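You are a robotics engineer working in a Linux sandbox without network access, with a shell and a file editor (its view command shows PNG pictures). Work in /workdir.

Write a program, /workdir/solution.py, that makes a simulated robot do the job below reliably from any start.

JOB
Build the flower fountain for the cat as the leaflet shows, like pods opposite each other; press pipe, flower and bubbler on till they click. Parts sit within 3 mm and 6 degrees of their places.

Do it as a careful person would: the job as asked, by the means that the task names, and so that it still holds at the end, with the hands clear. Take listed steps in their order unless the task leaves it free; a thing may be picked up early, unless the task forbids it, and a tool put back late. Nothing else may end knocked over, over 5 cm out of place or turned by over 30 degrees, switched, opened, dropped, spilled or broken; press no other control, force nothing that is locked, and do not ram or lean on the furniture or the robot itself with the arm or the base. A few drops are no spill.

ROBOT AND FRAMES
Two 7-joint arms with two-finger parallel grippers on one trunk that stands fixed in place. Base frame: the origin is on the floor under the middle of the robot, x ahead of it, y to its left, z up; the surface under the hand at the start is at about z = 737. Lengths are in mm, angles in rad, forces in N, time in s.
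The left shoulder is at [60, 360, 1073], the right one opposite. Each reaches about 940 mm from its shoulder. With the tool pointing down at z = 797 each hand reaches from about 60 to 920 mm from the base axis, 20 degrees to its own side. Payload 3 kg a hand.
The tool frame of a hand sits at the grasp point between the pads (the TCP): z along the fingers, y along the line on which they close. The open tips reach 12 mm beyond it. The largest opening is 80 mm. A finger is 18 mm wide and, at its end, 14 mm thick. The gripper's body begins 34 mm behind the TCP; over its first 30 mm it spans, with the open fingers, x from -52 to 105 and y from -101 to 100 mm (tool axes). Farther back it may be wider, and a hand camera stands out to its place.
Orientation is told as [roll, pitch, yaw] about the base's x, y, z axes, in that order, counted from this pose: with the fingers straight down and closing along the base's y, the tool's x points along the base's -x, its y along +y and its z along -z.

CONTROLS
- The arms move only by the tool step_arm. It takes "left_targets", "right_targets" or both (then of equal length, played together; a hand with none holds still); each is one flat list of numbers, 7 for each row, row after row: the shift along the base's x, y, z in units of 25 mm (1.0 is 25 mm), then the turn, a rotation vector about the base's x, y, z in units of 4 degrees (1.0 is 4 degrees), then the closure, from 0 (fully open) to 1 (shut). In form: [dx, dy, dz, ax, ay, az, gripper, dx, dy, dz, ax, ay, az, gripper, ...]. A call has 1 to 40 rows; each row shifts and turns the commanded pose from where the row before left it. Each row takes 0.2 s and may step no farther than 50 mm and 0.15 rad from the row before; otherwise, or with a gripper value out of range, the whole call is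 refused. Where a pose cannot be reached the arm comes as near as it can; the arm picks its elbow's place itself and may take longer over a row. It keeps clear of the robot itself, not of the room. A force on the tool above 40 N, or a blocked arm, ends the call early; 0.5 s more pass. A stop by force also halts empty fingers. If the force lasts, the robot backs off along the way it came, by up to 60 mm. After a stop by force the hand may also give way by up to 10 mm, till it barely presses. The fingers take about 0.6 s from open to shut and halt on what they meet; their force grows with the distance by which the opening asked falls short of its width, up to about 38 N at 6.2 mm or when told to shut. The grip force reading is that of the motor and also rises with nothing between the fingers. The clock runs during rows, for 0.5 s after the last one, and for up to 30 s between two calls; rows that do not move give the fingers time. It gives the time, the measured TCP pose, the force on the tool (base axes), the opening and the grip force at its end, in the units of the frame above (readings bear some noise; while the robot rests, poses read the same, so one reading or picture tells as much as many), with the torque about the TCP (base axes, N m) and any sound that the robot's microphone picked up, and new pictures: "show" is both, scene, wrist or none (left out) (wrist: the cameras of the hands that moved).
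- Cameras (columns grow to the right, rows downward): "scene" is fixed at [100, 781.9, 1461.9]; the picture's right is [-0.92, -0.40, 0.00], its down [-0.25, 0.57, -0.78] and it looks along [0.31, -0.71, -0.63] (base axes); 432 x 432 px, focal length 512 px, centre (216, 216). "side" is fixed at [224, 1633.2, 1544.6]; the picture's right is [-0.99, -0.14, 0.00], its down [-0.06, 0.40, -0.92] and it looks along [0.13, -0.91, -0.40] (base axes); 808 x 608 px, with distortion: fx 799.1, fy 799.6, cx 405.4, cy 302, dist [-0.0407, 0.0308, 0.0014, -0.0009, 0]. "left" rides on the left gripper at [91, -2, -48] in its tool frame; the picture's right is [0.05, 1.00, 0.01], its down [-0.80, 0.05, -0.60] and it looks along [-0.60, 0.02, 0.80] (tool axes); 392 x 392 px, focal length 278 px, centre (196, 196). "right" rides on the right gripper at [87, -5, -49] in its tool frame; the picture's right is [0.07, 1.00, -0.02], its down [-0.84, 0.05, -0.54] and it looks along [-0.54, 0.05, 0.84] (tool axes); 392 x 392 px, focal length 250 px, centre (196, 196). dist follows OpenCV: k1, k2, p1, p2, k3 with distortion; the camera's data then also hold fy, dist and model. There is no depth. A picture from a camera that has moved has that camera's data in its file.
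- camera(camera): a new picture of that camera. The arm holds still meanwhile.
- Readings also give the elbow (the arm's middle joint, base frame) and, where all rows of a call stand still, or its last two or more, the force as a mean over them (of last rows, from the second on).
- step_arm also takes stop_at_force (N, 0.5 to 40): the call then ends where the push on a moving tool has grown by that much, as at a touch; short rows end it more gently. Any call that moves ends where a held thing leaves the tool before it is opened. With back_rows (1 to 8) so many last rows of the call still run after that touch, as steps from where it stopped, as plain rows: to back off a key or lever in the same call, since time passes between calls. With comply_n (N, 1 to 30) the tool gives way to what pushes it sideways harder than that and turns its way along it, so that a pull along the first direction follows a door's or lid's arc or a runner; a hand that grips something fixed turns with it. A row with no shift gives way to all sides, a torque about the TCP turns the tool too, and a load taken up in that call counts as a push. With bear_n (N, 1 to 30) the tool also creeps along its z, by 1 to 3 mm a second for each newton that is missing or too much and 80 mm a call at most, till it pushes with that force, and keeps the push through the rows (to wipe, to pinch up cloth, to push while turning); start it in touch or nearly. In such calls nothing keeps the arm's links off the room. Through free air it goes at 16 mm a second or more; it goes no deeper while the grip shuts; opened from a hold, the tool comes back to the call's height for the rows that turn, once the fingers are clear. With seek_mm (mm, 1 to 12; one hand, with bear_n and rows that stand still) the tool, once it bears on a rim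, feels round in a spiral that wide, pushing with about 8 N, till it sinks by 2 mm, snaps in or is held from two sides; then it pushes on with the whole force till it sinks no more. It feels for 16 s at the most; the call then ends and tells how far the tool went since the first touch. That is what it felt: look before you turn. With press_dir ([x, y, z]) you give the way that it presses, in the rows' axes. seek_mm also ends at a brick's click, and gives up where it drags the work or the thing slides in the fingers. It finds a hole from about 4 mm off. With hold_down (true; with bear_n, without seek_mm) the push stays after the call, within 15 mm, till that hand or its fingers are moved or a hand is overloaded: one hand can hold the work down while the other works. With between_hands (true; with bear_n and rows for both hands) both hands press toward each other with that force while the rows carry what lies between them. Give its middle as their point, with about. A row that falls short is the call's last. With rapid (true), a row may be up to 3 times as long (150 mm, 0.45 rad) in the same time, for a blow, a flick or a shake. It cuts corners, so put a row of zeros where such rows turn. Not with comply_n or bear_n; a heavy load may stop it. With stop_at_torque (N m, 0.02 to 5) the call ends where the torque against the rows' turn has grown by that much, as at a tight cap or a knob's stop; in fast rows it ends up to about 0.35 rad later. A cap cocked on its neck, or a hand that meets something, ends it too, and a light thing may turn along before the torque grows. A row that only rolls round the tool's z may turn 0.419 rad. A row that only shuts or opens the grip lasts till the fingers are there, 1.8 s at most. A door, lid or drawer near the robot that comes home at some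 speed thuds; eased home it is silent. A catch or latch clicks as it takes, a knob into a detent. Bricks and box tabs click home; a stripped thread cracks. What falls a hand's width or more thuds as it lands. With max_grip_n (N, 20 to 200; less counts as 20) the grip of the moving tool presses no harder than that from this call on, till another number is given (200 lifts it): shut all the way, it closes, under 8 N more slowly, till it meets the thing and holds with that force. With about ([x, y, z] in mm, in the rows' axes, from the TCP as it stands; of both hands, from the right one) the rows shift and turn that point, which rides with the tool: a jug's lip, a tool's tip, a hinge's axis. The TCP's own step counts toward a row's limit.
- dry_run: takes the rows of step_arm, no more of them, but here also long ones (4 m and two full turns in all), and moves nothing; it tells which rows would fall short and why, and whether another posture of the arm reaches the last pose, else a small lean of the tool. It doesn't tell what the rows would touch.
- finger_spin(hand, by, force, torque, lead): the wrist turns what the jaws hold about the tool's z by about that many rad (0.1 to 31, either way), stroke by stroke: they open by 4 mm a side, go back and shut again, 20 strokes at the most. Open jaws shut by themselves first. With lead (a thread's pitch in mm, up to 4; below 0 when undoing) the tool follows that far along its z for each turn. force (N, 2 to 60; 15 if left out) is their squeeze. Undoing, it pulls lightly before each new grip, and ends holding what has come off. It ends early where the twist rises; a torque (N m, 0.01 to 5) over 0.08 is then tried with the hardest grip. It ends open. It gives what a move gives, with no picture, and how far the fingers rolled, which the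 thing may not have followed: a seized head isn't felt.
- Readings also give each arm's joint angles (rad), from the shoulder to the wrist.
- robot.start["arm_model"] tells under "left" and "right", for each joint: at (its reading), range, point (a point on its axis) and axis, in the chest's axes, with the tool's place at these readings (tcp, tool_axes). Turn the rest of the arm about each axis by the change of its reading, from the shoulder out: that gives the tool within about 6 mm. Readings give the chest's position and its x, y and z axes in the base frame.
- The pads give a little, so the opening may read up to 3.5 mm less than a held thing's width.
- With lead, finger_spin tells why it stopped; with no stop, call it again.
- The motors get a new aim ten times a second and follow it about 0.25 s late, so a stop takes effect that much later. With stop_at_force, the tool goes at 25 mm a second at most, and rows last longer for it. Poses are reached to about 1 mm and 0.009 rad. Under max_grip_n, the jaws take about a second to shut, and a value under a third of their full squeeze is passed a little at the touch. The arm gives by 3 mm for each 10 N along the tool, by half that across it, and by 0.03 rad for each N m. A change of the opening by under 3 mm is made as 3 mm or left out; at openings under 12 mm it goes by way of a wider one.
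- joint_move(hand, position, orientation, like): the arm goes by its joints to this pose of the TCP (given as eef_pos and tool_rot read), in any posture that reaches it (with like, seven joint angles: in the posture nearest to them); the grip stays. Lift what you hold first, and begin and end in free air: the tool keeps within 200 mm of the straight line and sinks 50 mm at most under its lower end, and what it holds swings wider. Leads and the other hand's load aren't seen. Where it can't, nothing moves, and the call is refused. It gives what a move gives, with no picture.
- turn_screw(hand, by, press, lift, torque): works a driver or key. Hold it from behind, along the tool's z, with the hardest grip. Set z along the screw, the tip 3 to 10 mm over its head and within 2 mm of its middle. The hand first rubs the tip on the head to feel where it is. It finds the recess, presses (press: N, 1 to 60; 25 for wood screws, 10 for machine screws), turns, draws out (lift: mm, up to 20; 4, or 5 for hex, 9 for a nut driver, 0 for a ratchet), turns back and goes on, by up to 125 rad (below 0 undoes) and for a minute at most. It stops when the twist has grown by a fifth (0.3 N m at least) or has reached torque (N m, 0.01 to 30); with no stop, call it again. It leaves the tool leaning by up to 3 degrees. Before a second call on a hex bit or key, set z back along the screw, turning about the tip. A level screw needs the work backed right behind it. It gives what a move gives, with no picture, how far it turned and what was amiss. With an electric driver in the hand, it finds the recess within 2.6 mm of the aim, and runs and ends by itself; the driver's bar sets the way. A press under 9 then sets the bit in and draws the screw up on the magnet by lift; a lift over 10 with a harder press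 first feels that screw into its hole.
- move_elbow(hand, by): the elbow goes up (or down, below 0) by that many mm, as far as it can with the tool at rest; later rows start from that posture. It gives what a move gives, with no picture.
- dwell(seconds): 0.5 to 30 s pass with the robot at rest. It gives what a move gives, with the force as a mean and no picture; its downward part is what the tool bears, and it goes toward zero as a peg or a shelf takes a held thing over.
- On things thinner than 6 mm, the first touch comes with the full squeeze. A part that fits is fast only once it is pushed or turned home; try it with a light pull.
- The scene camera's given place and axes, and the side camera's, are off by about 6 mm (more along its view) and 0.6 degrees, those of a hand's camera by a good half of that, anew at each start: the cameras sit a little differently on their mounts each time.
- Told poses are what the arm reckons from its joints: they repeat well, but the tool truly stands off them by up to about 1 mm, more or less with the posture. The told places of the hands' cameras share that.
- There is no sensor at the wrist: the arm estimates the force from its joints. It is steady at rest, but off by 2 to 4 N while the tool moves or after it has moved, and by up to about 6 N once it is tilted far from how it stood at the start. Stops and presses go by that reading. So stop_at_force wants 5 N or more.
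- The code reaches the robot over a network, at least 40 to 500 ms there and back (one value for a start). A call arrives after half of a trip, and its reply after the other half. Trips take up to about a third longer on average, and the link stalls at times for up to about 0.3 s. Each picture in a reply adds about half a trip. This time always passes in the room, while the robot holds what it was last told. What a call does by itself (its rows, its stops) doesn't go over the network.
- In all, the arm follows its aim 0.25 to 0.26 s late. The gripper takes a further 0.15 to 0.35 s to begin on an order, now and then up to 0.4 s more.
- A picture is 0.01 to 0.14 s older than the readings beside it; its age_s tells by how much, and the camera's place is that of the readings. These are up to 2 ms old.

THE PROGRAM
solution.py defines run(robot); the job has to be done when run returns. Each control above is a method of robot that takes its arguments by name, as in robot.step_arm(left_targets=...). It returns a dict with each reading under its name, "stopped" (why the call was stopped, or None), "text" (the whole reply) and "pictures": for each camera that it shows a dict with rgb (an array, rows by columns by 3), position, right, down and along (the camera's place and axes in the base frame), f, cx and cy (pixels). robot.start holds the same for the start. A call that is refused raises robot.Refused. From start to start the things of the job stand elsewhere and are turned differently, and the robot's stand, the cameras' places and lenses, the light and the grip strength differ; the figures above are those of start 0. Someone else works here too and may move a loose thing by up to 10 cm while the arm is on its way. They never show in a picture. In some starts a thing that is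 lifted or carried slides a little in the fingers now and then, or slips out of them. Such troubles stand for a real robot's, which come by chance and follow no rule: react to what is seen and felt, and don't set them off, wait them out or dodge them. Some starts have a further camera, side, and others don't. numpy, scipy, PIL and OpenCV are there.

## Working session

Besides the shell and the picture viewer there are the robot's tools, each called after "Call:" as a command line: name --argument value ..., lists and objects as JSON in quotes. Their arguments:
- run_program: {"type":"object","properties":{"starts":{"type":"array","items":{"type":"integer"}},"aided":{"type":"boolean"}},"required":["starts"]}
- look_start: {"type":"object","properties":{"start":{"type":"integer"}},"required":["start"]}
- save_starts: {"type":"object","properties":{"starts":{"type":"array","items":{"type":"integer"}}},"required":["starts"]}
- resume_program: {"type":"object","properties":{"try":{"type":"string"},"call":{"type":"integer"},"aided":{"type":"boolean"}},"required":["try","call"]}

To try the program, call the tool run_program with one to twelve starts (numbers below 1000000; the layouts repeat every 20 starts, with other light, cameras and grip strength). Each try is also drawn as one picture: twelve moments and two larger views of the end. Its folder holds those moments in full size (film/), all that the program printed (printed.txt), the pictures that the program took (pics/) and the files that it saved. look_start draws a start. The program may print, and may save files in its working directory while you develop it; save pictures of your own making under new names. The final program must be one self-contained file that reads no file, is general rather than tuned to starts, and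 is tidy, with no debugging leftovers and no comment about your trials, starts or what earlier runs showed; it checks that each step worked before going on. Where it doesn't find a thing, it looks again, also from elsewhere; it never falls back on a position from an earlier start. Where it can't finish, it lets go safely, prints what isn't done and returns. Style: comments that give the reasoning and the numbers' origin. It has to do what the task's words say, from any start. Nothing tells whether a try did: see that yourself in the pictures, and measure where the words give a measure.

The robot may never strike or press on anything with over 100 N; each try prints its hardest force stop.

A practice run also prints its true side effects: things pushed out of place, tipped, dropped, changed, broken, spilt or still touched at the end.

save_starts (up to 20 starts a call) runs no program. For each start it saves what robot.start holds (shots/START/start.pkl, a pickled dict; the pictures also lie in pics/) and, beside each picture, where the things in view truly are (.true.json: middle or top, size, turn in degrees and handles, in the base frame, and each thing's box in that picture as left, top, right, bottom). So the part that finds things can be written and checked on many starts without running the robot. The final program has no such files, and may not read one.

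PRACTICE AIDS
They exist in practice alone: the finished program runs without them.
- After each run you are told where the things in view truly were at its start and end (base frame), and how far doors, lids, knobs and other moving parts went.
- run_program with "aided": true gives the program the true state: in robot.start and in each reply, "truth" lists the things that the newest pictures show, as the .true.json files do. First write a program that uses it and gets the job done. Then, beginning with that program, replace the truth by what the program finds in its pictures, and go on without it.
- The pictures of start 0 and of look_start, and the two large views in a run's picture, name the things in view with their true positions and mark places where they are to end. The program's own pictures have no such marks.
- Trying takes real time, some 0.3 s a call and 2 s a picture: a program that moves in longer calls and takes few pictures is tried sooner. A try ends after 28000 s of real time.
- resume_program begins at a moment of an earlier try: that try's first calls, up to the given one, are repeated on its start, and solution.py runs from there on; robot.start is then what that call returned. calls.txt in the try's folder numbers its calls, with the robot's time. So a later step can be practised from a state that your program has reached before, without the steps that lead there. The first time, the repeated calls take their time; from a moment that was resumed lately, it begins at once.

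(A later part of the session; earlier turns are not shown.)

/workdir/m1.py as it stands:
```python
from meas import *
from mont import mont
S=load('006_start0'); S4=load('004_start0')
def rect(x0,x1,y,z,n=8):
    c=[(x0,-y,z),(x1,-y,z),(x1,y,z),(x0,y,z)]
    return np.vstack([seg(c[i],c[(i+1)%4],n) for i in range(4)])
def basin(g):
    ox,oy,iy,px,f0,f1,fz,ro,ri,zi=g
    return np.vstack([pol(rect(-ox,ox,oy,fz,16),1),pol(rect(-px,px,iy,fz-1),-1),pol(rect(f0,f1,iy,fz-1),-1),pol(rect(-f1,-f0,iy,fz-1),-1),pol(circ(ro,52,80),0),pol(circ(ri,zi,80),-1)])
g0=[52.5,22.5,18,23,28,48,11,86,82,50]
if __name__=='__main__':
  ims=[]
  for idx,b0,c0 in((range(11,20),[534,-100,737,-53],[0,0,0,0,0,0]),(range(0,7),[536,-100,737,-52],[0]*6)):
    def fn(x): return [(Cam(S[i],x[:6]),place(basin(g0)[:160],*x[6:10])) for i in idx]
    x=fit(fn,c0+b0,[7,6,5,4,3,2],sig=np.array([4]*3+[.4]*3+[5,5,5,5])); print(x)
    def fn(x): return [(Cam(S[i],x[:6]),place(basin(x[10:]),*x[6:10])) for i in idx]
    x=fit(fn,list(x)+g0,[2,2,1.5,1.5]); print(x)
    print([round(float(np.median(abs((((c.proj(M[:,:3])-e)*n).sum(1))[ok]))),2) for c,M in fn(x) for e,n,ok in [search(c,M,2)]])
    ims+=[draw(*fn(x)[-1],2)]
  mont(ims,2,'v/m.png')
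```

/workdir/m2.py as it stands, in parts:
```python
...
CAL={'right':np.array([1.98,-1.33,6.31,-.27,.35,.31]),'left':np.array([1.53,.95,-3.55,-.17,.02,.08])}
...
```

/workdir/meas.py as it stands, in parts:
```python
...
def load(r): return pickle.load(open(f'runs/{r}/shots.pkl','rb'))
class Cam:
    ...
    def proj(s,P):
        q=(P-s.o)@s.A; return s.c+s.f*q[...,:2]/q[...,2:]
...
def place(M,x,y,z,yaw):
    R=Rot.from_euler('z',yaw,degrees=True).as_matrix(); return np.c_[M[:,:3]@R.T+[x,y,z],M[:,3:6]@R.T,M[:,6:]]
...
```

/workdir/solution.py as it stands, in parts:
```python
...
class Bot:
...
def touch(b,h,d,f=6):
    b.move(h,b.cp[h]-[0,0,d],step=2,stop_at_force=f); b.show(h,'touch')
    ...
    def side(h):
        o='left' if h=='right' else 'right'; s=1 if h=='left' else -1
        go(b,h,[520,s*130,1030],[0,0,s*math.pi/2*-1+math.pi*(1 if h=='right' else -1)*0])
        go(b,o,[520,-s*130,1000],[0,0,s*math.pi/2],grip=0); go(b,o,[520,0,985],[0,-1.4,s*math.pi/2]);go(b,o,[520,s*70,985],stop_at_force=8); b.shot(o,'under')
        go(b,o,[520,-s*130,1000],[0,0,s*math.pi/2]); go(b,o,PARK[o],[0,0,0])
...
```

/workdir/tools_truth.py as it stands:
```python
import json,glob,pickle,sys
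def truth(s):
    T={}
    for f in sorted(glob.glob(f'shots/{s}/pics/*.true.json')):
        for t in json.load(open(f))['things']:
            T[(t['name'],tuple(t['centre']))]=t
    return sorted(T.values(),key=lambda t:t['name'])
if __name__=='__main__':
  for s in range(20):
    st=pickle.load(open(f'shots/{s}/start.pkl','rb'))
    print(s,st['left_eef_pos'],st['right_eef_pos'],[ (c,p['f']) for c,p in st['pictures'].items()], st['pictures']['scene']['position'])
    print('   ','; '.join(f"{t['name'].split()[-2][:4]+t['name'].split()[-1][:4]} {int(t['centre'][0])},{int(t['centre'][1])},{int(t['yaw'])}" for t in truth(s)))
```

View /workdir/v/m.png

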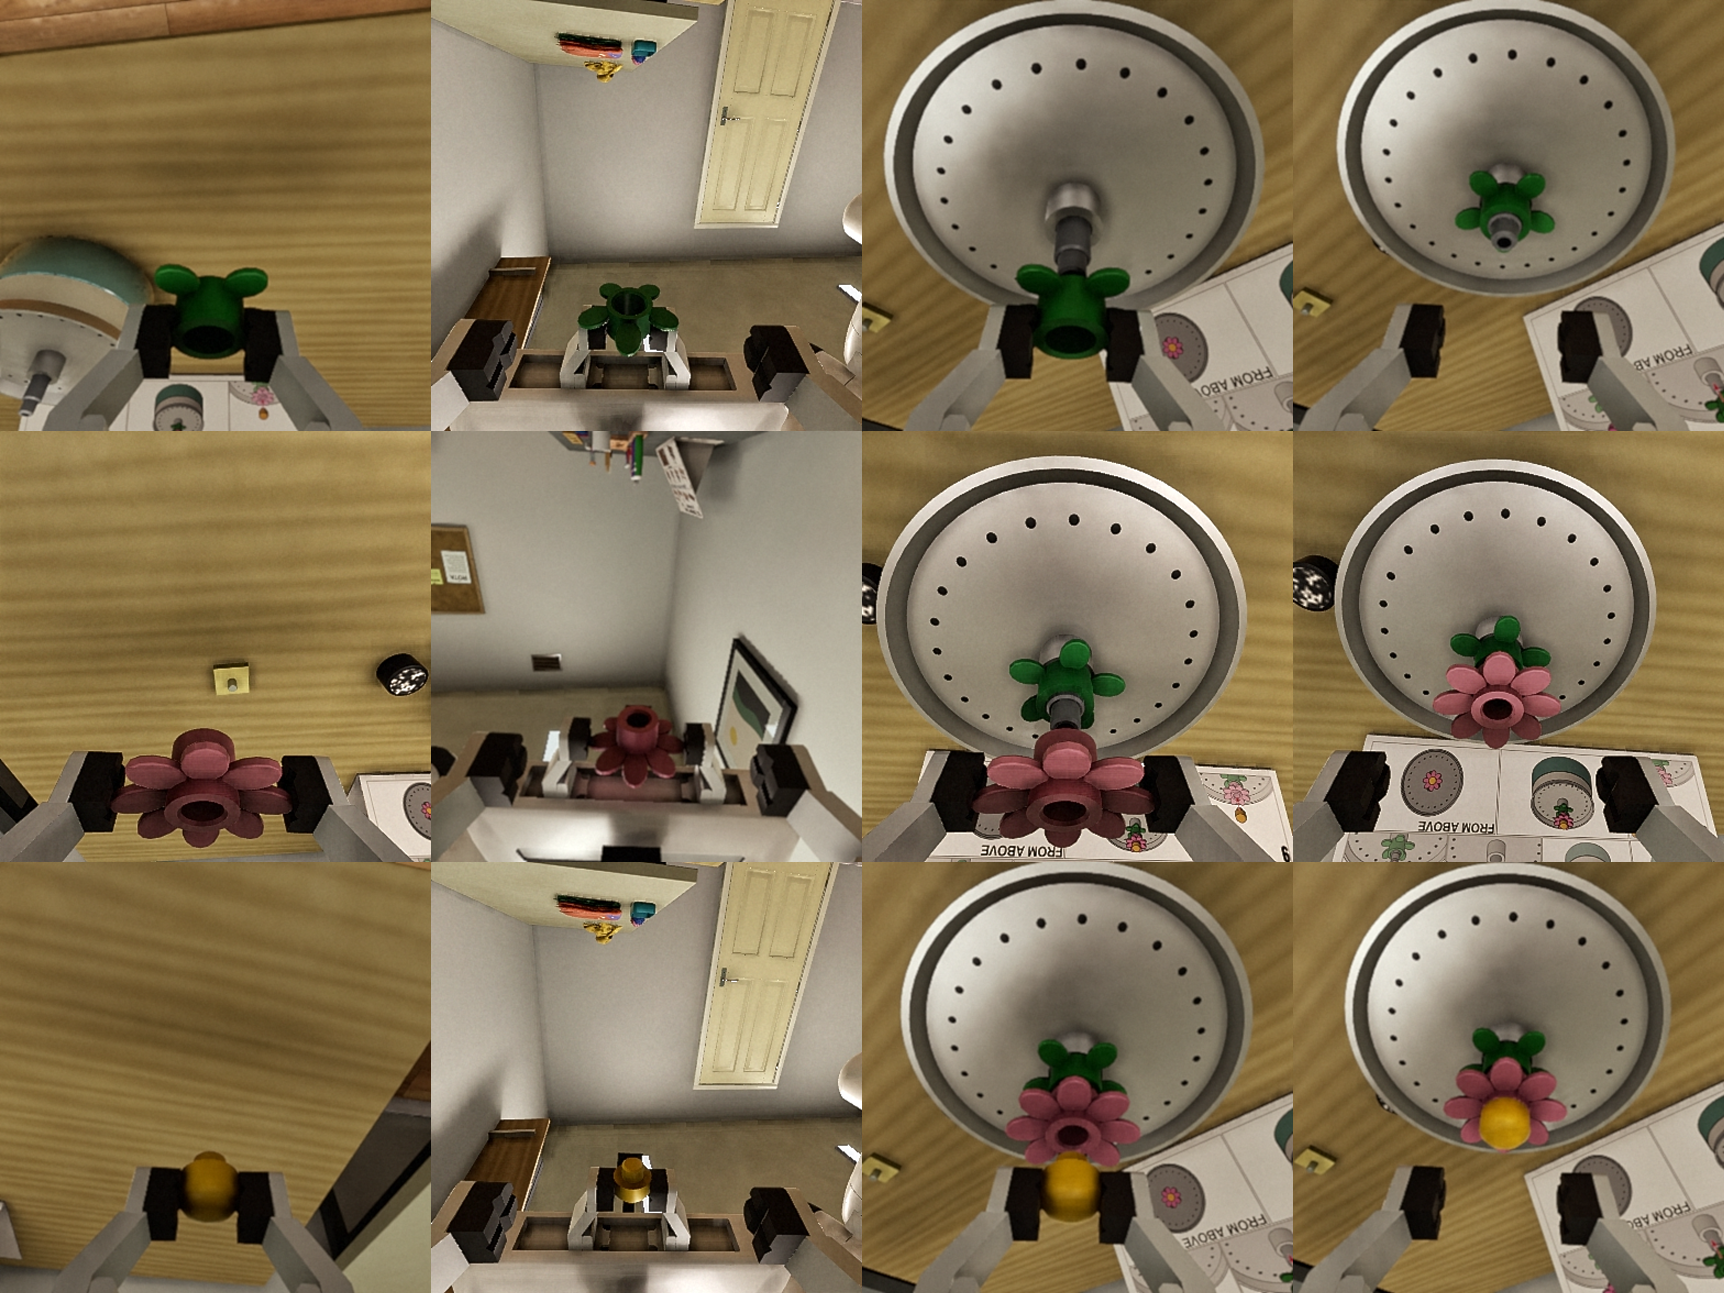

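```bash
cd /workdir
mkdir -p src; cat > src/10_parts.py <<'E'
"""Builds the cat's flower fountain in the order of its leaflet.

The hand cameras are first calibrated on the basin. Then, part by part: look at
the fountain, look at the part, grip it, check how it sits in the fingers, feel
it into its seat, and look whether it is there. Lengths are in mm, angles in rad.
"""
import math
from dataclasses import dataclass, field

import cv2
import numpy as np
from scipy.optimize import least_squares
from scipy.spatial import ConvexHull
from scipy.spatial.transform import Rotation

TURN = 2 * math.pi
DEG = math.pi / 180
UP = np.array([0.0, 0.0, 1.0])


class Setback(Exception):
    """A step did not work out; it may be tried again after a new look."""


# ---------------------------------------------------------------- geometry

def frame(at=(0, 0, 0), yaw=0.0, pitch=0.0, spin=0.0):
    """A 4 x 4 pose: spun about its own z, pitched about y, then turned about z."""
    pose = np.eye(4)
    pose[:3, :3] = Rotation.from_euler("ZYZ", [yaw, pitch, spin]).as_matrix()
    pose[:3, 3] = at
    return pose


def moved(pose, points):
    return points @ pose[:3, :3].T + pose[:3, 3]


def wrapped(angle, period=TURN):
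    return (angle + period / 2) % period - period / 2


def unit(vectors):
    return vectors / np.maximum(np.linalg.norm(vectors, axis=-1, keepdims=True), 1e-9)


def heading(angle):
    return np.array([math.cos(angle), math.sin(angle), 0.0])


def turns(count, first=0.0):
    return first + np.arange(count) * TURN / count


def lathed(*profile, sides=32):
    """Corners of a convex turned body, from the (radius, height) pairs of its profile."""
    return np.array([r * heading(a) + z * UP for r, z in profile for a in turns(sides)])


def block(xs, ys, zs):
    return np.array([(x, y, z) for x in xs for y in ys for z in zs], float)


def wall(inner, outer, low, high, pieces=24):
    """A round wall, cut into convex pieces."""
    return [np.array([r * heading(a + step) + z * UP for r in (inner, outer)
                      for z in (low, high) for step in (0, TURN / pieces)])
            for a in turns(pieces)]


def rosette(count, middle, length, width, low, high):
    """Leaves or petals: flat ovals round the axis, the first one along x."""
    oval = lathed((1, low), (1, high), sides=16) * [length / 2, width / 2, 1] + [middle, 0, 0]
    return [moved(frame(yaw=a), oval) for a in turns(count)]


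# A mark is a row of: point on a crisp edge, the edge's direction (anticlockwise
# from above), and whether the inner side is the lighter one.
LIGHT, DARK, EITHER = 1, -1, 0


def circle_marks(radius, height, inside, count=48, at=(0, 0, 0)):
    return np.array([[*(radius * heading(a) + height * UP + at), *heading(a + TURN / 4), inside]
                     for a in turns(count)])


def oblong_marks(x0, x1, half_width, height, inside, spacing=3.5):
    corners = block((x0, x1), (-half_width, half_width), (height,))[[0, 2, 3, 1]]
    rows = []
    for start, end in zip(corners, np.roll(corners, -1, axis=0)):
        length = np.linalg.norm(end - start)
        along = (end - start) / length
        for s in np.linspace(3, length - 3, int(length / spacing)):
            rows.append([*(start + s * along), *along, inside])
    return np.array(rows)


# ------------------------------------------------------------------- parts
# Sizes are those of the kit, measured in calibrated close-ups. Each part's
# origin is the middle of its foot, with z up as it sits in the fountain.

@dataclass(eq=False)
class Kind:
    name: str
    colour: str
    solids: list                # convex pieces, as arrays of corners
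    marks: list = field(default_factory=list)
    symmetry: int = 0           # it looks the same this often in a turn; 0 if round
    keyed: bool = False         # its seat takes it at those turns only
    seat: float = 0.0           # height of its foot over the table when built in
    entry: float = 0.0          # height of its foot where it first meets its guide
    clicks: bool = False
    grip_height: float = 0.0    # of the TCP over its foot
    grip_width: float = 0.0
    grip_sides: int = 24        # the fingers can close on it at this many turns
    leans: tuple = (0, 15, -15, 30, 45)     # of the hand against its axis, degrees

    def __post_init__(self):
        self.marks = np.vstack(self.marks) if self.marks else np.zeros((0, 7))
        self.corners = np.vstack(self.solids)
        self.faces = [np.unique(ConvexHull(s).equations.round(5), axis=0) for s in self.solids]
        self.radius = np.hypot(*self.corners[:, :2].T).max()
        self.height = self.corners[:, 2].max()


FOAM_BAY = 36.8         # from the basin's middle to that of a foam bay
CUPS = [48 * heading(a) for a in turns(4, TURN / 8)]    # in the carrier
PIPE_TOP = 132          # over the table, once the pipe is on the pump
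PIPE_PLATE = 8          # thickness of the plate on which the pipe is laid out

BASIN = Kind(
    "basin", "teal",
    wall(80, 86, 0, 52) + [lathed((80, 0), (80, 6))],
    [circle_marks(85.5, 52, EITHER, 80), circle_marks(79.6, 51.2, DARK, 80),
     oblong_marks(-50.8, 50.8, 22, 14.6, LIGHT), oblong_marks(-22.5, 22.5, 17.5, 13.6, DARK),
     oblong_marks(27.25, 46.3, 17.5, 13.6, DARK), oblong_marks(-46.3, -27.25, 17.5, 13.6, DARK)],
    symmetry=2)
PUMP = Kind(
    "pump", "black",
    [block((-22, 22), (-17, 17), (0, 30)), lathed((5, 30), (5, 40.5), (3.8, 42))],
    symmetry=2, keyed=True, seat=6, entry=14.6, grip_height=24, grip_width=34, grip_sides=2)
FOAM = Kind(
    "foam block", "blue", [block((-9, 9), (-17, 17), (0, 28))],
    symmetry=2, keyed=True, seat=6, entry=14.6, grip_height=23.5, grip_width=34, grip_sides=2)
PIPE = Kind(
    "pipe", "grey", [lathed((8, 0), (8, 86)), lathed((6, 86), (6, 95), (5, 96))],
    [circle_marks(3.3, 96.2, DARK, 24)],
    seat=36, entry=48, clicks=True, grip_height=76, grip_width=16)
# The pipe comes 54 mm out of the seated carrier's hub, more than fits under the
# palm, so the hand leans far enough for the pipe to pass on the camera's side.
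CARRIER = Kind(
    "filter carrier", "white",
    wall(81.6, 85, 7, 34) + [lathed((79, 0), (82, 7), (82, 10)), lathed((15, 10), (15, 33))],
    [circle_marks(8.75, 32.8, DARK), circle_marks(15, 32.8, EITHER),
     circle_marks(85.1, 33.7, LIGHT, 80)]
    + [circle_marks(20.6, 17.3, DARK, 32, cup) for cup in CUPS]
    + [circle_marks(24, 18.7, LIGHT, 32, cup) for cup in CUPS],
    symmetry=4, seat=45, entry=PIPE_TOP, grip_height=28, grip_width=30, grip_sides=4, leans=(40,))
POD = dict(solids=[lathed((19, 0), (20, 1), (20, 21), (19, 22))],
           seat=55, entry=64, grip_height=23.5, grip_width=40)
CHARCOAL = Kind("charcoal pod", "black", **POD)
RESIN = Kind("resin pod", "orange", **POD)
DISH = Kind(
    "drinking dish", "white",
    wall(85, 89, 7, 19.5) + [lathed((80, 0), (85, 7), (85, 10)), lathed((14, 10), (14, 30))],
    [circle_marks(8.6, 30, DARK)]
    + [circle_marks(2, 10.3, DARK, 8, 68 * heading(a)) for a in turns(24)],
    symmetry=24, seat=72, entry=PIPE_TOP, grip_height=31, grip_width=28, leans=(0, 15, 30, 40))
COLLAR = Kind(
    "leaf collar", "green", [lathed((12.5, 0), (12.5, 17))] + rosette(5, 19, 18, 12, 5.5, 8.5),
    [circle_marks(8.4, 17, DARK), circle_marks(12.5, 17, LIGHT)],
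    symmetry=5, seat=102, entry=PIPE_TOP, grip_height=22, grip_width=25, grip_sides=20)
FLOWER = Kind(
    "flower", "pink", [lathed((11, 0), (11, 22))] + rosette(8, 18.5, 19, 13, 17.5, 20.5),
    [circle_marks(6.3, 21, DARK), circle_marks(11, 22, LIGHT)],
    symmetry=8, seat=122, entry=PIPE_TOP, clicks=True, grip_height=19, grip_width=56, grip_sides=8)
BUBBLER = Kind(
    "bubbler", "yellow",
    [lathed((5, 0), (6, 1), (6, 8)), lathed((10.3, 8), (10.3, 17), (7.5, 20), (3, 21.5))],
    seat=136, entry=144, clicks=True, grip_height=21, grip_width=20.5)

# The leaflet's panels 2 to 9.
STEPS = [PUMP, FOAM, FOAM, PIPE, CARRIER, CHARCOAL, RESIN, CHARCOAL, RESIN,
         DISH, COLLAR, FLOWER, BUBBLER]

# The leaflet's stand: a wedge whose front edge lies on the table along y.
LEAFLET = Kind("leaflet", "white", [np.array(
    [(x, y, z) for y in (-210, 210) for x, z in ((0, 0), (193, 0), (186, 265))], float)])


@dataclass(eq=False)
class Thing:
    kind: Kind
    pose: np.ndarray

    @property
    def foot(self):
        return self.pose[:3, 3]

    @property
    def middle(self):
        return moved(self.pose, UP * self.kind.height / 2)

    @property
    def yaw(self):
        return math.atan2(self.pose[1, 0], self.pose[0, 0])

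    @property
    def tilt(self):
        return math.acos(np.clip(self.pose[2, 2], -1, 1))

    @property
    def corners(self):
        return moved(self.pose, self.kind.corners)

    @property
    def solids(self):
        return [moved(self.pose, solid) for solid in self.kind.solids]


E
cat > src/30_arm.py <<'E'
# ------------------------------------------------------- room for the hand
# A stance is (x, y, z, yaw, pitch) of the TCP. The fingers always close along a
# level line; a positive pitch lifts the camera's side of the hand.

FINGERS_DOWN = np.diag([-1.0, 1.0, -1.0, 1.0])
FULL_OPENING = 80.0


def tool_pose(stance):
    return frame(stance[:3], stance[3], stance[4]) @ FINGERS_DOWN


def raised(stance, by):
    return np.add(stance, [0, 0, by, 0, 0])


def box_skin(xs, ys, zs, spacing):
    """Points all over the surface of a box."""
    axes = [np.linspace(a, b, math.ceil(abs(b - a) / spacing) + 1) for a, b in (xs, ys, zs)]
    points = block(*axes)
    return points[((points == points.min(0)) | (points == points.max(0))).any(1)]


# The hand in tool axes, from the robot's data and a picture of it.
HAND_SKIN = np.vstack([
    box_skin((-21, 21), (-102, 102), (-50, -34), 6),        # palm
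    box_skin((-29, 29), (-104, 104), (-100, -50), 8),
    box_skin((-53, -29), (-19, 19), (-86, -43), 6),         # box on its back
    box_skin((70, 110), (-22, 22), (-76, -32), 6),          # camera, with the bracket's play
    box_skin((29, 70), (-8, 8), (-100, -72), 6),            # camera stalk
    box_skin((-48, 48), (-92, 92), (-165, -100), 14),       # flange and its grip
    box_skin((-70, 70), (-70, 70), (-290, -165), 20)])      # wrist


def finger_boxes(opening):
    """Each finger: its tip, and its shank, which stands farther out."""
    half = opening / 2
    return [box for side in (-1, 1) for box in (
        ((-9, 9), (side * half, side * (half + 14.5)), (-8, 12)),
        ((-10, 10), (side * (half + 5), side * (half + 21)), (-20, -8)),
        ((-11, 11), (side * (half + 10), side * (half + 27)), (-34, -20)))]


def hand_skin(opening):
    return np.vstack([HAND_SKIN] + [box_skin(*box, 4) for box in finger_boxes(opening)])


def part_skin(kind):
    """Points on a part's outline and underside, close enough that the pipe can't slip between."""
    return np.vstack([kind.corners * [s, s, 1]
                      for s in np.linspace(0, 1, math.ceil(kind.radius / 10) + 1)])


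class Relief:
    """Height map of the table and of what stands on it.

    All things count as solid down to the table, so where the hand is clear, the
    way straight up from there is clear too.
    """
    CELL = 1.5
    ORIGIN = np.array([0.0, -1000.0])
    SHAPE = (1334, 900)         # y, x: more than both arms reach

    def __init__(self, things, table):
        self.grown = {}
        self.heights = np.full(self.SHAPE, table, np.float32)
        solids = [piece for thing in things for piece in self.pieces(thing)]
        for solid in sorted(solids, key=lambda s: s[:, 2].max()):
            cells = np.round((solid[:, :2] - self.ORIGIN) / self.CELL).astype(np.int32)
            cv2.fillConvexPoly(self.heights, cv2.convexHull(cells), float(solid[:, 2].max()))

    @staticmethod
    def pieces(thing):
        if thing.kind is not LEAFLET:
            return thing.solids
        # The slope as stairs, set 8 mm outward for the doubt about its place.
        return [moved(thing.pose, block((z * 186 / 265 - 12, 205), (-220, 220), (z,)))
                for z in range(5, 275, 5)]

    def lift_needed(self, points, margin):
        """How far the points must rise to keep that margin all round; negative if they do."""
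        if margin not in self.grown:
            size = 2 * round(margin / self.CELL) + 1
            disc = cv2.getStructuringElement(cv2.MORPH_ELLIPSE, (size, size))
            self.grown[margin] = cv2.dilate(self.heights, disc)
        cells = np.round((points[:, :2] - self.ORIGIN) / self.CELL).astype(int)
        columns, rows = np.clip(cells, 0, np.array(self.SHAPE[::-1]) - 1).T
        return float((self.grown[margin][rows, columns] - points[:, 2]).max())

    def crowding(self, points):
        """A cost for standing there: 0 with room all round, infinite where it would touch."""
        for margin, over, cost in ((9, 3, 0.0), (6, 2.5, 0.5), (3, 2, 2.0), (1.5, 1, 5.0)):
            if self.lift_needed(points, margin) < -over:
                return cost
        return math.inf


# -------------------------------------------------------------------- arms

class Link:
    """The robot, with its latest readings."""

    def __init__(self, robot):
        self.robot = robot
        self.readings = robot.start

    def call(self, control, **arguments):
        try:
            reply = getattr(self.robot, control)(**arguments)
        except self.robot.Refused as refusal:
            raise Setback(f"{control} was refused: {refusal}") from refusal
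        if "left_eef_pos" in reply:
            self.readings = reply
        return reply


class Arm:
    ROW_MM, ROW_RAD, MOST_ROWS = 25.0, 4 * DEG, 40      # step_arm's units and limit
    # Link lengths, from the points of arm_model: shoulder to elbow, elbow to
    # wrist, and the wrist's offsets along and across the tool's axis.
    UPPER, FORE, WRIST_BACK, WRIST_ASIDE = 326.6, 392.8, 207.0, 88.0
    FORE_KINK = 0.212           # the forearm's roll axis dips this far under its line

    def __init__(self, link, name):
        self.link, self.name = link, name
        self.side = 1 if name == "left" else -1
        start = link.robot.start
        model = start["arm_model"][name]
        self.shoulder = np.add(start["chest position"], model["point"][0])
        self.twist_range = sorted(self.side * limit for limit in model["range"][6])
        self.opening = FULL_OPENING     # as last told
        self.mount_error = np.eye(4)    # of its camera, found by calibration
        self.held = None                # a Thing, with its pose in tool axes

    def reading(self, name):
        return self.link.readings[f"{self.name}_{name}"]

    @property
    def pose(self):
        pose = frame(self.reading("eef_pos"))
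        pose[:3, :3] = Rotation.from_euler("xyz", self.reading("tool_rot")).as_matrix()
        return pose @ FINGERS_DOWN

    @property
    def stance(self):
        _, pitch, yaw = self.reading("tool_rot")
        return np.array([*self.reading("eef_pos"), yaw, pitch])

    @property
    def width(self):
        return self.reading("width")

    def skin(self):
        """Points on the hand and on what it holds, in tool axes."""
        if self.held is None:
            return hand_skin(max(self.width, self.opening))
        return np.vstack([hand_skin(self.width), moved(self.held.pose, part_skin(self.held.kind))])

    def bearing(self, point):
        return math.atan2(point[1] - self.shoulder[1], point[0] - self.shoulder[0])

    def polar(self, stance):
        """Bearing and distance from the shoulder, height, twist within the wrist's range, pitch."""
        bearing, middle = self.bearing(stance), np.mean(self.twist_range)
        return np.array([bearing, math.dist(stance[:2], self.shoulder[:2]), stance[2],
                         middle + wrapped(stance[3] - bearing - middle), stance[4]])

    def path(self, start, end, step_mm, step_rad):
        """Stances from start to end on an arc round the shoulder, which stays in reach."""
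        a, b = self.polar(start), self.polar(end)
        change = b - a
        length = np.linalg.norm(change[:3] * [max(a[1], b[1]), 1, 1])
        angle = math.hypot(change[0] + change[3], change[4])
        count = max(1, math.ceil(length / step_mm), math.ceil(angle / step_rad))
        return [np.array([*(self.shoulder + radius * heading(bearing))[:2], z, bearing + twist, pitch])
                for bearing, radius, z, twist, pitch in np.linspace(a, b, count + 1)[1:]]

    def strain(self, stance):
        """A cost for nearness to the joints' limits with the elbow up; infinite out of reach."""
        pose = tool_pose(stance)
        fingers, outward = pose[:3, 2], heading(self.bearing(stance))
        across = unit(outward - fingers * (outward @ fingers))
        offset = across
        for _ in range(3):      # the wrist's offset follows the forearm, and the forearm the wrist
            wrist = pose[:3, 3] - self.WRIST_BACK * fingers - self.WRIST_ASIDE * offset - self.shoulder
            span = np.linalg.norm(wrist)
            cosine = (self.FORE ** 2 + span ** 2 - self.UPPER ** 2) / (2 * self.FORE * span)
            slope = math.asin(wrist[2] / span) - math.acos(np.clip(cosine, -1, 1)) - self.FORE_KINK
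            forearm = math.cos(slope) * unit(wrist * [1, 1, 0]) + math.sin(slope) * UP
            bend = forearm @ across
            offset = unit(forearm - fingers * (forearm @ fingers) + across * max(0, 0.5 - bend))
        middle = np.mean(self.twist_range)
        twist = self.polar(stance)[3] + math.asin(np.clip(np.cross(across, offset) @ fingers, -1, 1))
        spare = [(self.UPPER + self.FORE - 6 - span) / 45,      # stretched
                 (span - 222) / 40,                             # folded: the elbow stops at 213 mm
                 (bend + 0.35) / 0.6,                           # wrist straight, then bent backward
                 (np.ptp(self.twist_range) / 2 - 0.08 - abs(twist - middle)) / 0.4]
        if min(spare) < 0:
            return math.inf
        return 3 * sum(max(0.0, 1 - s) ** 2 for s in spare)

    def rows(self, stances):
        rows, last = [], self.pose
        for pose in map(tool_pose, stances):
            turn = Rotation.from_matrix(pose[:3, :3] @ last[:3, :3].T).as_rotvec()
            rows.append([*(pose[:3, 3] - last[:3, 3]) / self.ROW_MM, *turn / self.ROW_RAD])
            last = pose
        return rows

    def targets(self, rows):
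        closure = float(np.clip(1 - self.opening / FULL_OPENING, 0, 1))
        return {f"{self.name}_targets": [float(v) for row in rows for v in (*row, closure)]}

    def step(self, rows, **options):
        return self.link.call("step_arm", **self.targets(rows), **options)

    def stay(self, rows=2, **options):
        return self.step([[0] * 6] * rows, **options)

    def reaches(self, stops):
        """Whether the robot says that it can go through these stances from where it is."""
        stances = [self.stance]
        for stop in stops:
            stances += self.path(stances[-1], stop, 200, 0.7)
        reply = self.link.call("dry_run", **self.targets(self.rows(stances[1:])[:self.MOST_ROWS]))
        return "fall short" not in reply["text"]

    def go(self, stops, step_mm=45.0):
        """Moves through free air, resting for a row at each stop so that no corner is cut."""
        stances = [self.stance]
        for stop in stops:
            stances += self.path(stances[-1], stop, step_mm, 0.14) + [stop]
        stances = stances[1:-1]
        for first in range(0, len(stances), self.MOST_ROWS):
            leg = stances[first:first + self.MOST_ROWS]
            reply = self.step(self.rows(leg))
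            if reply["stopped"] or math.dist(self.stance[:3], leg[-1][:3]) > 6:
                raise Setback(f"the {self.name} arm fell short: {reply['stopped'] or 'out of reach'}")

    def settle(self, stance, point=np.zeros(3)):
        """Nudges the hand till a point that rides with it is where the stance puts it."""
        goal = moved(tool_pose(stance), point)
        for _ in range(4):
            miss = goal - moved(self.pose, point)
            if np.linalg.norm(miss[:2]) < 0.35:     # about the least step that the joints take
                return
            self.step([[*miss / self.ROW_MM, 0, 0, 0]])

    def feel_down(self, height, force=7.0):
        """Lowers the TCP slowly to that height; tells whether it touched something first."""
        drop = self.stance[2] - height
        count = int(np.clip(math.ceil(drop / 3), 1, self.MOST_ROWS))
        reply = self.step([[0, 0, -drop / count / self.ROW_MM, 0, 0, 0]] * count, stop_at_force=force)
        return reply

    def open(self, opening):
        self.opening = min(opening, FULL_OPENING)
        self.stay(1)

    def shut(self, force):
        self.opening = 0.0
        self.stay(2, max_grip_n=force)


E
cat > src/aided_job.py <<'E'
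import pickle
np.set_printoptions(precision=1,suppress=True,linewidth=200)
NAMES={'fountain pump':PUMP,'pump foam block':FOAM,'riser pipe':PIPE,'filter carrier':CARRIER,'charcoal pod':CHARCOAL,'resin pod':RESIN,'drinking dish':DISH,'leaf collar':COLLAR,'flower spout':FLOWER,'spout bubbler':BUBBLER,'fountain basin':BASIN,'fountain leaflet':LEAFLET}
def from_truth(t):
    k=NAMES[t['name']]; yaw=t['yaw']*DEG; p=np.array([*t['centre'][:2],t['foot_top_z'][0]])
    if k is LEAFLET: yaw+=TURN/4; p=p-96.5*heading(yaw)
    if k is COLLAR: p=p-2.4*heading(yaw)
    return Thing(k,frame(p,yaw))
class Job:
    def __init__(s,robot):
        s.link=Link(robot); s.arms=[Arm(s.link,n) for n in('left','right')]; s.shots=[]
        s.truth=robot.start['truth']; s.built=[]
    def shot(s,arm,tag,thing=None):
        r=s.link.call('camera',camera=arm.name); p=dict(r['pictures'][arm.name]); s.truth=r['truth']
        p['png']=cv2.imencode('.png',p.pop('rgb'))[1]
        p.update(tag=tag,hand=arm.name,truth=r['truth'],tool=arm.pose,w=arm.width,t=s.link.readings['time_s'],n=len(s.built),q=arm.reading('joint angles'),held=None if arm.held is None else arm.held.pose,thing=None if thing is None else (thing.kind.name,thing.pose))
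        s.shots.append(p)
    def true(s,thing):
        return min((t for t in s.truth if NAMES.get(t['name']) is thing.kind),key=lambda t:math.dist(t['centre'],thing.middle))
    def relief(s,skip=None): return Relief([t for t in s.things if t is not skip],s.table)
    def route(s,arm,start,end,relief,skin,floor):
        z=max(start[2],end[2],floor)
        for st in [start]+arm.path(start,end,12,.12):
            z=max(z,st[2]+relief.lift_needed(moved(tool_pose(st),skin),12)+12)
        return [raised(start,z-start[2]),raised(end,z-end[2]),end]
    def travel(s,arm,end,skip=None):
        stops=s.route(arm,arm.stance,end,s.relief(skip),arm.skin(),s.table+(0 if arm.held else 130))
        if not arm.reaches(stops): print('NOREACH',arm.name,stops,arm.reading('joint angles')); raise Setback('no reach')
        arm.go(stops,28 if arm.held else 45)
    def park(s,arm):
        p=arm.shoulder+450*heading(arm.side*.6); d=s.basin.foot-p
        yaw=arm.bearing(p)+np.clip(math.atan2(d[1],d[0])-arm.bearing(p),-2.6,2.6)
        st=np.array([p[0],p[1],s.table+270,yaw,-.2])
        if math.dist(st[:3],arm.stance[:3])>10: arm.opening=80; s.travel(arm,st)
    def other(s,arm): return s.arms[arm is s.arms[0]]
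    def eye(s,target,yaw,pitch,dist,ang):
        R=tool_pose([0,0,0,yaw,pitch])[:3,:3]
        return np.array([*(target-R@(np.array([89,0,-51])+dist*np.array([-math.sin(ang),0,math.cos(ang)]))),yaw,pitch])
    def look(s,arm,target,dist,like,tag,thing=None):
        rel=s.relief(); skin=hand_skin(80); C=[]
        for dy in turns(12):
            for pitch in {like[4],0,.3,.55}:
                for off in(0,.2,.4):
                    ang=np.clip(pitch,.38,.62)+off
                    st=s.eye(target,like[3]+dy,pitch,dist,ang)
                    c=abs(wrapped(dy))*.7+abs(pitch-like[4])+2*abs(ang-pitch)+arm.strain(st)*.3+(5 if ang>.85 else 0)
                    if c<math.inf: C.append((c,st))
        D=[]
        for c,st in sorted(C,key=lambda c:c[0])[:40]:
            up=max(0,rel.lift_needed(moved(tool_pose(st),skin),12)+15); st=raised(st,up); D.append((c+up/30+arm.strain(st)*.1,st))
        arm.opening=80
        for c,st in sorted(D,key=lambda c:c[0])[:6]:
            try: s.travel(arm,st)
            except Setback as e: print(e); continue
            return s.shot(arm,tag,thing)
        raise Setback('no look')
    def plan(s,thing,goals,relay=False):
        k=thing.kind; rel=s.relief(thing); O=[]; cache={}
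        def cost(arm,st,opening,rise):
            key=(tuple(np.round([*st[:3],100*(st[3]%TURN),100*st[4]])),opening)
            if (arm.name,key) not in cache:
                c=max(arm.strain(st),arm.strain(raised(st,rise)))
                if c<math.inf:
                    if key not in cache: cache[key]=rel.crowding(moved(tool_pose(st),skins[opening]))
                    c+=cache[key]
                cache[arm.name,key]=c
            return cache[arm.name,key]
        skins={o:hand_skin(k.grip_width+o) for o in(14,7)}
        for arm in s.arms:
            for lean in k.leans:
                th=lean*DEG; h=k.grip_height+(12*math.cos(th)+9*abs(math.sin(th))-12)*(k not in(CARRIER,DISH,PIPE,FLOWER))
                for g in turns(k.grip_sides):
                    a=np.array([*(thing.foot+h*UP),thing.yaw+g,th]); ca=cost(arm,a,14,140)
                    if ca==math.inf: continue
                    for goal,extra in goals:
                        b=np.array([*(goal.foot+h*UP),goal.yaw+g,th]); cb=cost(arm,b,7,max(30,s.table+170-b[2]))
                        if cb<math.inf: O.append((ca+cb+extra+abs(lean)/15+.1*abs(arm.polar(a)[3]-arm.polar(b)[3])+.05*abs(arm.polar(a)[3]),arm,a,b,goal))
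        return sorted(O,key=lambda o:o[0])
    def seat(s,i):
        k=STEPS[i]; at=np.zeros(3); base=s.basin
        if k is FOAM: at=np.array([FOAM_BAY*(1 if i==1 else -1),0,0])
        if k in(CHARCOAL,RESIN): at=CUPS[i-5]; base=s.built[4]
        p=moved(base.pose,at); p[2]=s.table+k.seat
        n=k.symmetry or 24; n*=1+n%2
        return [(Thing(k,frame(p,s.basin.yaw+a)),0) for a in turns(n)]
    def log(s,arm,tag,r=None):
        ex=[l for l in (r['text'] if r else '').split('\n') if l and not l.startswith(('left','right','chest','time_s'))]
        print(' ',tag,s.link.readings['time_s'],arm.stance[:3],'F',arm.reading('contact_force'),'w',arm.width,arm.reading('grip_force'),[e[:170] for e in ex if 'as much as was asked' not in e] or '')
    def build(s,i):
        k=STEPS[i]; s.basin.pose=from_truth(s.true(s.basin)).pose
        thing=[t for t in s.things if t.kind is k and t not in s.built][0]
        if s.true(thing)['tilt']>5: print('TILTED',s.true(thing)); return False
        thing.pose=from_truth(s.true(thing)).pose
        O=s.plan(thing,s.seat(i)); relay=not O
        if relay:
            rel=s.relief(thing); spots=[]
            hull=cv2.convexHull(np.float32(s.spots))
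            for p in block(range(300,800,30),range(-300,300,30),(s.table,)):
                if cv2.pointPolygonTest(hull,tuple(p[:2]),True)>k.radius-20 and rel.lift_needed(part_skin(k)*[1,1,0]+p,30)<1: spots.append(p)
            spots.sort(key=lambda p:max(math.dist(p[:2],a.shoulder[:2]) for a in s.arms))
            O=s.plan(thing,[(Thing(k,frame(p,s.basin.yaw+a)),j*.2) for j,p in enumerate(spots[:4]) for a in turns(4)])
        if not O: raise Setback('no plan')
        c,arm,a,b,goal=O[0]; print(k.name,arm.name,'RELAY' if relay else '','cost %.1f'%c,'pick',a[:3],a[3:]/DEG,'place',b[3:]/DEG)
        s.park(s.other(arm))
        s.look(arm,s.basin.foot+UP*min(k.entry,110),170 if k.entry<110 else 140,b,'site')
        s.look(arm,thing.middle,max(130,2.3*k.radius,k.height*1.8),a,'part',thing)
        t=s.true(thing); new=from_truth(t)
        if math.dist(new.foot,thing.foot)>2: print('MOVED',thing.foot,t); thing.pose=new.pose; raise Setback('moved')
        arm.opening=k.grip_width+14
        s.travel(arm,raised(a,thing.foot[2]+k.height+24-a[2])); arm.settle(np.r_[a[:2],arm.stance[2],a[3:]])
        r=arm.feel_down(a[2]); 
        if r['stopped']: s.log(arm,'DOWNSTOP',r)
        s.shot(arm,'open',thing)
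        arm.shut(20 if k is FOAM else 200); s.log(arm,'grip')
        if not -10<arm.width-k.grip_width<2:
            print('MISSED',s.true(thing)); arm.open(k.grip_width+14); arm.go([raised(arm.stance,60)]); raise Setback('missed')
        hold=np.linalg.inv(arm.pose)@thing.pose; hold[1,3]-=moved(hold,UP*k.grip_height)[1]; arm.held=Thing(k,hold)
        s.shot(arm,'ref',thing)
        def inhand(tag):
            s.shot(arm,tag); exp=Thing(k,arm.pose@hold); t=s.true(exp); d=from_truth(t).foot-exp.foot
            if abs(d).max()>1.5 or t['tilt']>1: print('  INHAND',tag,d,t,'w',arm.width,'t',s.link.readings['time_s'])
            if arm.width<k.grip_width-11:
                arm.held=None; thing.pose=from_truth(t).pose; arm.open(80); raise Setback('DROPPED')
        arm.go([raised(arm.stance,28)],10); inhand('lift')
        entry=0 if relay else k.entry-k.seat
        s.travel(arm,raised(b,entry+14),thing); inhand('over')
        foot=hold[:3,3]; st=raised(b,entry+14); st[:2]+=(goal.foot-moved(tool_pose(st),foot))[:2]
        arm.feel_down(st[2]-10); st[2]=arm.stance[2]; arm.settle(st,foot)
        gap=lambda: moved(arm.pose,foot)[2]-goal.foot[2]
        r=arm.feel_down(b[2]-4); s.log(arm,'touch gap %.1f'%gap(),r); snap='snap' in r['text']
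        if gap()>2.5 and not relay:
            r=arm.stay(4,bear_n=12,seek_mm=3); s.log(arm,'SEEK gap %.1f'%gap(),r); snap|='snap' in r['text']
            if gap()>2.5: r=arm.feel_down(b[2]-4); s.log(arm,'touch gap %.1f'%gap(),r)
        if k.clicks and not relay and not snap and gap()<4:
            for f in(20,30):
                r=arm.stay(4,bear_n=f); s.log(arm,'press gap %.1f'%gap(),r)
                if 'snap' in r['text']: break
        if arm.reading('contact_force')[2]>5: arm.step([[0,0,.3*(arm.reading('contact_force')[2]-2)/25,0,0,0]])
        arm.open(k.grip_width+7); arm.held=None; thing.pose=goal.pose
        arm.go([raised(arm.stance,max(45,s.table+(150 if i>2 else 100)-arm.stance[2]))],15); s.shot(arm,'after',thing)
        t=s.true(thing); thing.pose=from_truth(t).pose; print('  RESULT',k.name,thing.foot-goal.foot,t['tilt'],'basin',from_truth(s.true(s.basin)).foot-s.basin.foot)
        if relay: raise Setback('relayed')
        s.built.append(thing); return True
    def run(s):
        L,Rt=s.arms
        for arm in s.arms: arm.go([raised(arm.stance,max(0,1060-arm.stance[2]))])
        for arm in s.arms: arm.go([np.array([480,arm.side*430,1060,0,.55])])
        for arm in s.arms:
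            for x,y,p in((480,430,.55),(480,130,.55),(600,130,.1),(600,430,.1)):
                arm.go([np.array([x,arm.side*y,1060,0,p])]); s.shot(arm,'survey')
        s.things=[from_truth(t) for t in s.truth if t['name'] in NAMES]; print(len(s.things),[t['name'] for t in s.truth if t['name'] not in NAMES])
        s.basin=[t for t in s.things if t.kind is BASIN][0]; s.table=s.basin.foot[2]; s.spots=[t.foot[:2] for t in s.things]
        if not any(t.kind is LEAFLET for t in s.things):
            ts=[t for p in s.shots for t in p['truth'] if 'leaflet' in t['name']]
            s.things.append(from_truth(ts[0]) if ts else Thing(LEAFLET,frame(s.basin.foot+[120,0,0])))
        for arm in s.arms:
            s.park(s.other(arm)); az=arm.bearing(s.basin.foot)
            for tw,pitch,d in((-1.5,0,170),(-1.5,.5,200),(0,-.2,240),(0,.1,170),(1.5,.5,200),(1.5,0,170),(3,.1,170),(3,.6,200)):
                st=s.eye(s.basin.foot+20*UP,az-arm.side*tw,pitch,d,.5)
                st=raised(st,max(0,s.relief().lift_needed(moved(tool_pose(st),arm.skin()),12)+15))
                if arm.strain(st)==math.inf: print('cal skip',arm.name,tw,pitch); continue
                try: s.travel(arm,st); s.shot(arm,'cal')
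                except Setback as e: print(e)
        for i in range(len(STEPS)):
            for n in range(4):
                try:
                    if not s.build(i): return
                    break
                except Setback as e:
                    print('SETBACK',e)
                    if any(a.held for a in s.arms): return
            else: return
def run(robot):
    j=Job(robot)
    try: j.run()
    finally: pickle.dump(j.shots,open('shots.pkl','wb')); print('BUILT',len(j.built)); print(' '*2000)
E
cat src/10_parts.py src/30_arm.py src/aided_job.py > solution.py
cat > t_plan.py <<'E'
import time,pickle,sys
from solution import *
from tools_truth import truth
class R: pass
for st in list(range(20))+[27]:
    r=R(); r.start=pickle.load(open(f'shots/{st}/start.pkl','rb')); r.start['truth']=truth(st)
    s=Job(r); s.things=[from_truth(t) for t in s.truth]; s.basin=[t for t in s.things if t.kind is BASIN][0]; s.table=s.basin.foot[2]
    out=[];t0=time.time()
    for i,k in enumerate(STEPS):
        thing=[t for t in s.things if t.kind is k and t not in s.built][0]
        G=s.seat(i);O=s.plan(thing,G)
        out.append(f"{k.name[:4]}:"+(f"{O[0][1].name[0]}{O[0][0]:.0f}/{O[0][2][4]/DEG:.0f}" if O else 'NONE'))
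        thing.pose=G[0][0].pose; s.built.append(thing)
    print(st,' '.join(out),'%.0fs'%(time.time()-t0))
E
python3 t_plan.py
```

```text
0 pump:l0/0 foam:r1/0 foam:r2/0 pipe:r0/0 filt:NONE char:r0/0 resi:r0/0 char:r1/0 resi:l0/0 drin:l1/0 leaf:r1/0 flow:r1/0 bubb:l5/0 2s
1 pump:r0/0 foam:l1/0 foam:l1/0 pipe:r0/0 filt:NONE char:l2/15 resi:r0/0 char:r0/0 resi:l0/0 drin:l1/0 leaf:l1/0 flow:l0/0 bubb:r5/0 2s
2 pump:r0/0 foam:r1/0 foam:NONE pipe:r0/0 filt:NONE char:l0/0 resi:l0/0 char:r0/0 resi:l0/0 drin:r1/0 leaf:l1/0 flow:l0/0 bubb:r7/-15 2s
3 pump:r0/0 foam:r2/0 foam:r2/0 pipe:r0/0 filt:NONE char:r0/0 resi:r0/0 char:r0/0 resi:l0/0 drin:r0/0 leaf:r1/0 flow:l0/0 bubb:r5/0 2s
4 pump:l0/0 foam:l1/0 foam:l1/0 pipe:r0/0 filt:NONE char:r0/0 resi:r0/0 char:l0/0 resi:r2/-15 drin:r1/0 leaf:l1/0 flow:r0/0 bubb:r5/0 2s
5 pump:r0/0 foam:r6/0 foam:r4/0 pipe:r0/0 filt:NONE char:r2/0 resi:NONE char:r0/0 resi:r0/0 drin:r0/0 leaf:l2/-15 flow:r0/0 bubb:r5/0 2s
6 pump:l2/15 foam:l1/0 foam:l1/0 pipe:r0/0 filt:NONE char:l0/0 resi:l1/0 char:r0/0 resi:l0/0 drin:l0/0 leaf:r1/0 flow:l0/0 bubb:l5/0 2s
7 pump:r0/0 foam:l3/15 foam:l1/0 pipe:r0/0 filt:NONE char:r2/-15 resi:r0/0 char:r0/0 resi:r0/0 drin:l0/0 leaf:l1/0 flow:l1/-15 bubb:r5/0 2s
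8 pump:l2/0 foam:l2/0 foam:l2/0 pipe:r1/-15 filt:NONE char:l0/0 resi:l2/-15 char:l0/0 resi:r3/30 drin:l0/0 leaf:l1/0 flow:l0/0 bubb:l5/0 1s
9 pump:r0/0 foam:r6/15 foam:l1/0 pipe:r0/0 filt:NONE char:r0/0 resi:r0/0 char:l0/0 resi:r2/-15 drin:r0/0 leaf:r1/0 flow:r0/0 bubb:r5/0 2s
10 pump:l2/0 foam:l2/0 foam:r2/0 pipe:r0/0 filt:NONE char:r0/0 resi:l0/0 char:l0/0 resi:l0/0 drin:l0/0 leaf:l1/0 flow:r1/-15 bubb:l5/0 2s
11 pump:l0/0 foam:r2/0 foam:r2/0 pipe:r0/0 filt:NONE char:l0/0 resi:r0/0 char:r0/0 resi:l0/0 drin:r0/0 leaf:l1/0 flow:r0/0 bubb:l6/0 2s
12 pump:l0/0 foam:r7/0 foam:l4/0 pipe:r0/0 filt:NONE char:l2/-15 resi:l1/0 char:r0/0 resi:l0/0 drin:l1/0 leaf:l1/0 flow:l0/0 bubb:l5/0 2s
13 pump:r0/0 foam:r1/0 foam:l3/0 pipe:r0/0 filt:NONE char:l1/0 resi:l0/0 char:r0/0 resi:r2/-15 drin:l0/0 leaf:r1/0 flow:l0/0 bubb:r5/0 2s
14 pump:r1/0 foam:r2/0 foam:r2/0 pipe:r0/0 filt:NONE char:r0/0 resi:r0/0 char:l2/-15 resi:l0/0 drin:r1/0 leaf:l1/0 flow:r0/0 bubb:r5/0 2s
15 pump:l0/0 foam:l2/0 foam:NONE pipe:r1/-15 filt:NONE char:l1/0 resi:l0/0 char:l1/0 resi:l0/0 drin:l1/15 leaf:l1/0 flow:l0/0 bubb:r6/15 2s
16 pump:l0/0 foam:r2/0 foam:l1/0 pipe:r0/0 filt:NONE char:r2/-15 resi:r0/0 char:r0/0 resi:l0/0 drin:l1/0 leaf:l1/0 flow:r0/0 bubb:l5/0 2s
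17 pump:l0/0 foam:l2/0 foam:l1/0 pipe:r0/0 filt:NONE char:l0/0 resi:l2/30 char:r0/0 resi:r2/-15 drin:l0/0 leaf:l1/0 flow:r0/0 bubb:r5/0 2s
18 pump:r0/0 foam:l3/0 foam:r6/0 pipe:r0/0 filt:NONE char:r1/0 resi:r0/0 char:r0/0 resi:r0/0 drin:l1/15 leaf:r1/0 flow:r0/0 bubb:r3/-15 2s
19 pump:r0/0 foam:r2/0 foam:l1/0 pipe:r0/0 filt:NONE char:r0/0 resi:r0/0 char:r0/0 resi:l0/0 drin:l1/0 leaf:l1/0 flow:l1/0 bubb:r5/0 2s
27 pump:r0/0 foam:l2/0 foam:l1/0 pipe:r0/0 filt:NONE char:r2/-15 resi:r0/0 char:r0/0 resi:l0/0 drin:r1/0 leaf:l1/0 flow:l2/-15 bubb:l5/0 2s
```

```bash
cd /workdir; python3 - <<'E'
from m2 import *
def side(s,cam,plane,a,b,ext):
    o='right' if s['hand']=='left' else 'left'
    R=Rot.from_euler('xyz',s[o+'_rpy']).as_matrix()@np.diag([-1,1,-1.]); r=.25
    U,Vv=np.meshgrid(np.arange(ext[0],ext[1],r),np.arange(ext[2],ext[3],r))
    P=np.array(plane)+U[...,None]*np.array(a)+Vv[...,None]*np.array(b); uv=cam.proj(P@R.T+s[o+'_pos']).astype('f4')
    im=cv2.remap(cam.rgb,uv[...,0],uv[...,1],cv2.INTER_CUBIC); im[::40,::4]=(255,0,0); im[::4,::40]=(255,0,0); im[int(-ext[2]/r)]=(0,0,255); im[:,int(-ext[0]/r)]=(0,0,255); return im
a=side(S[26],Cam(S[26],CAL['left']),(0,0,0),(1,0,0),(0,0,1),(-70,120,-110,20))
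b=side(S[26],Cam(S[26],CAL['left']),(0,95,0),(1,0,0),(0,0,1),(-40,40,-110,20))
c=side(S[27],Cam(S[27],CAL['left']),(-9,0,0),(0,1,0),(0,0,1),(-80,80,-110,20))
Image.fromarray(np.hstack([a,b,c])).save('v/m.png')
E
```

```text
(no output)
```

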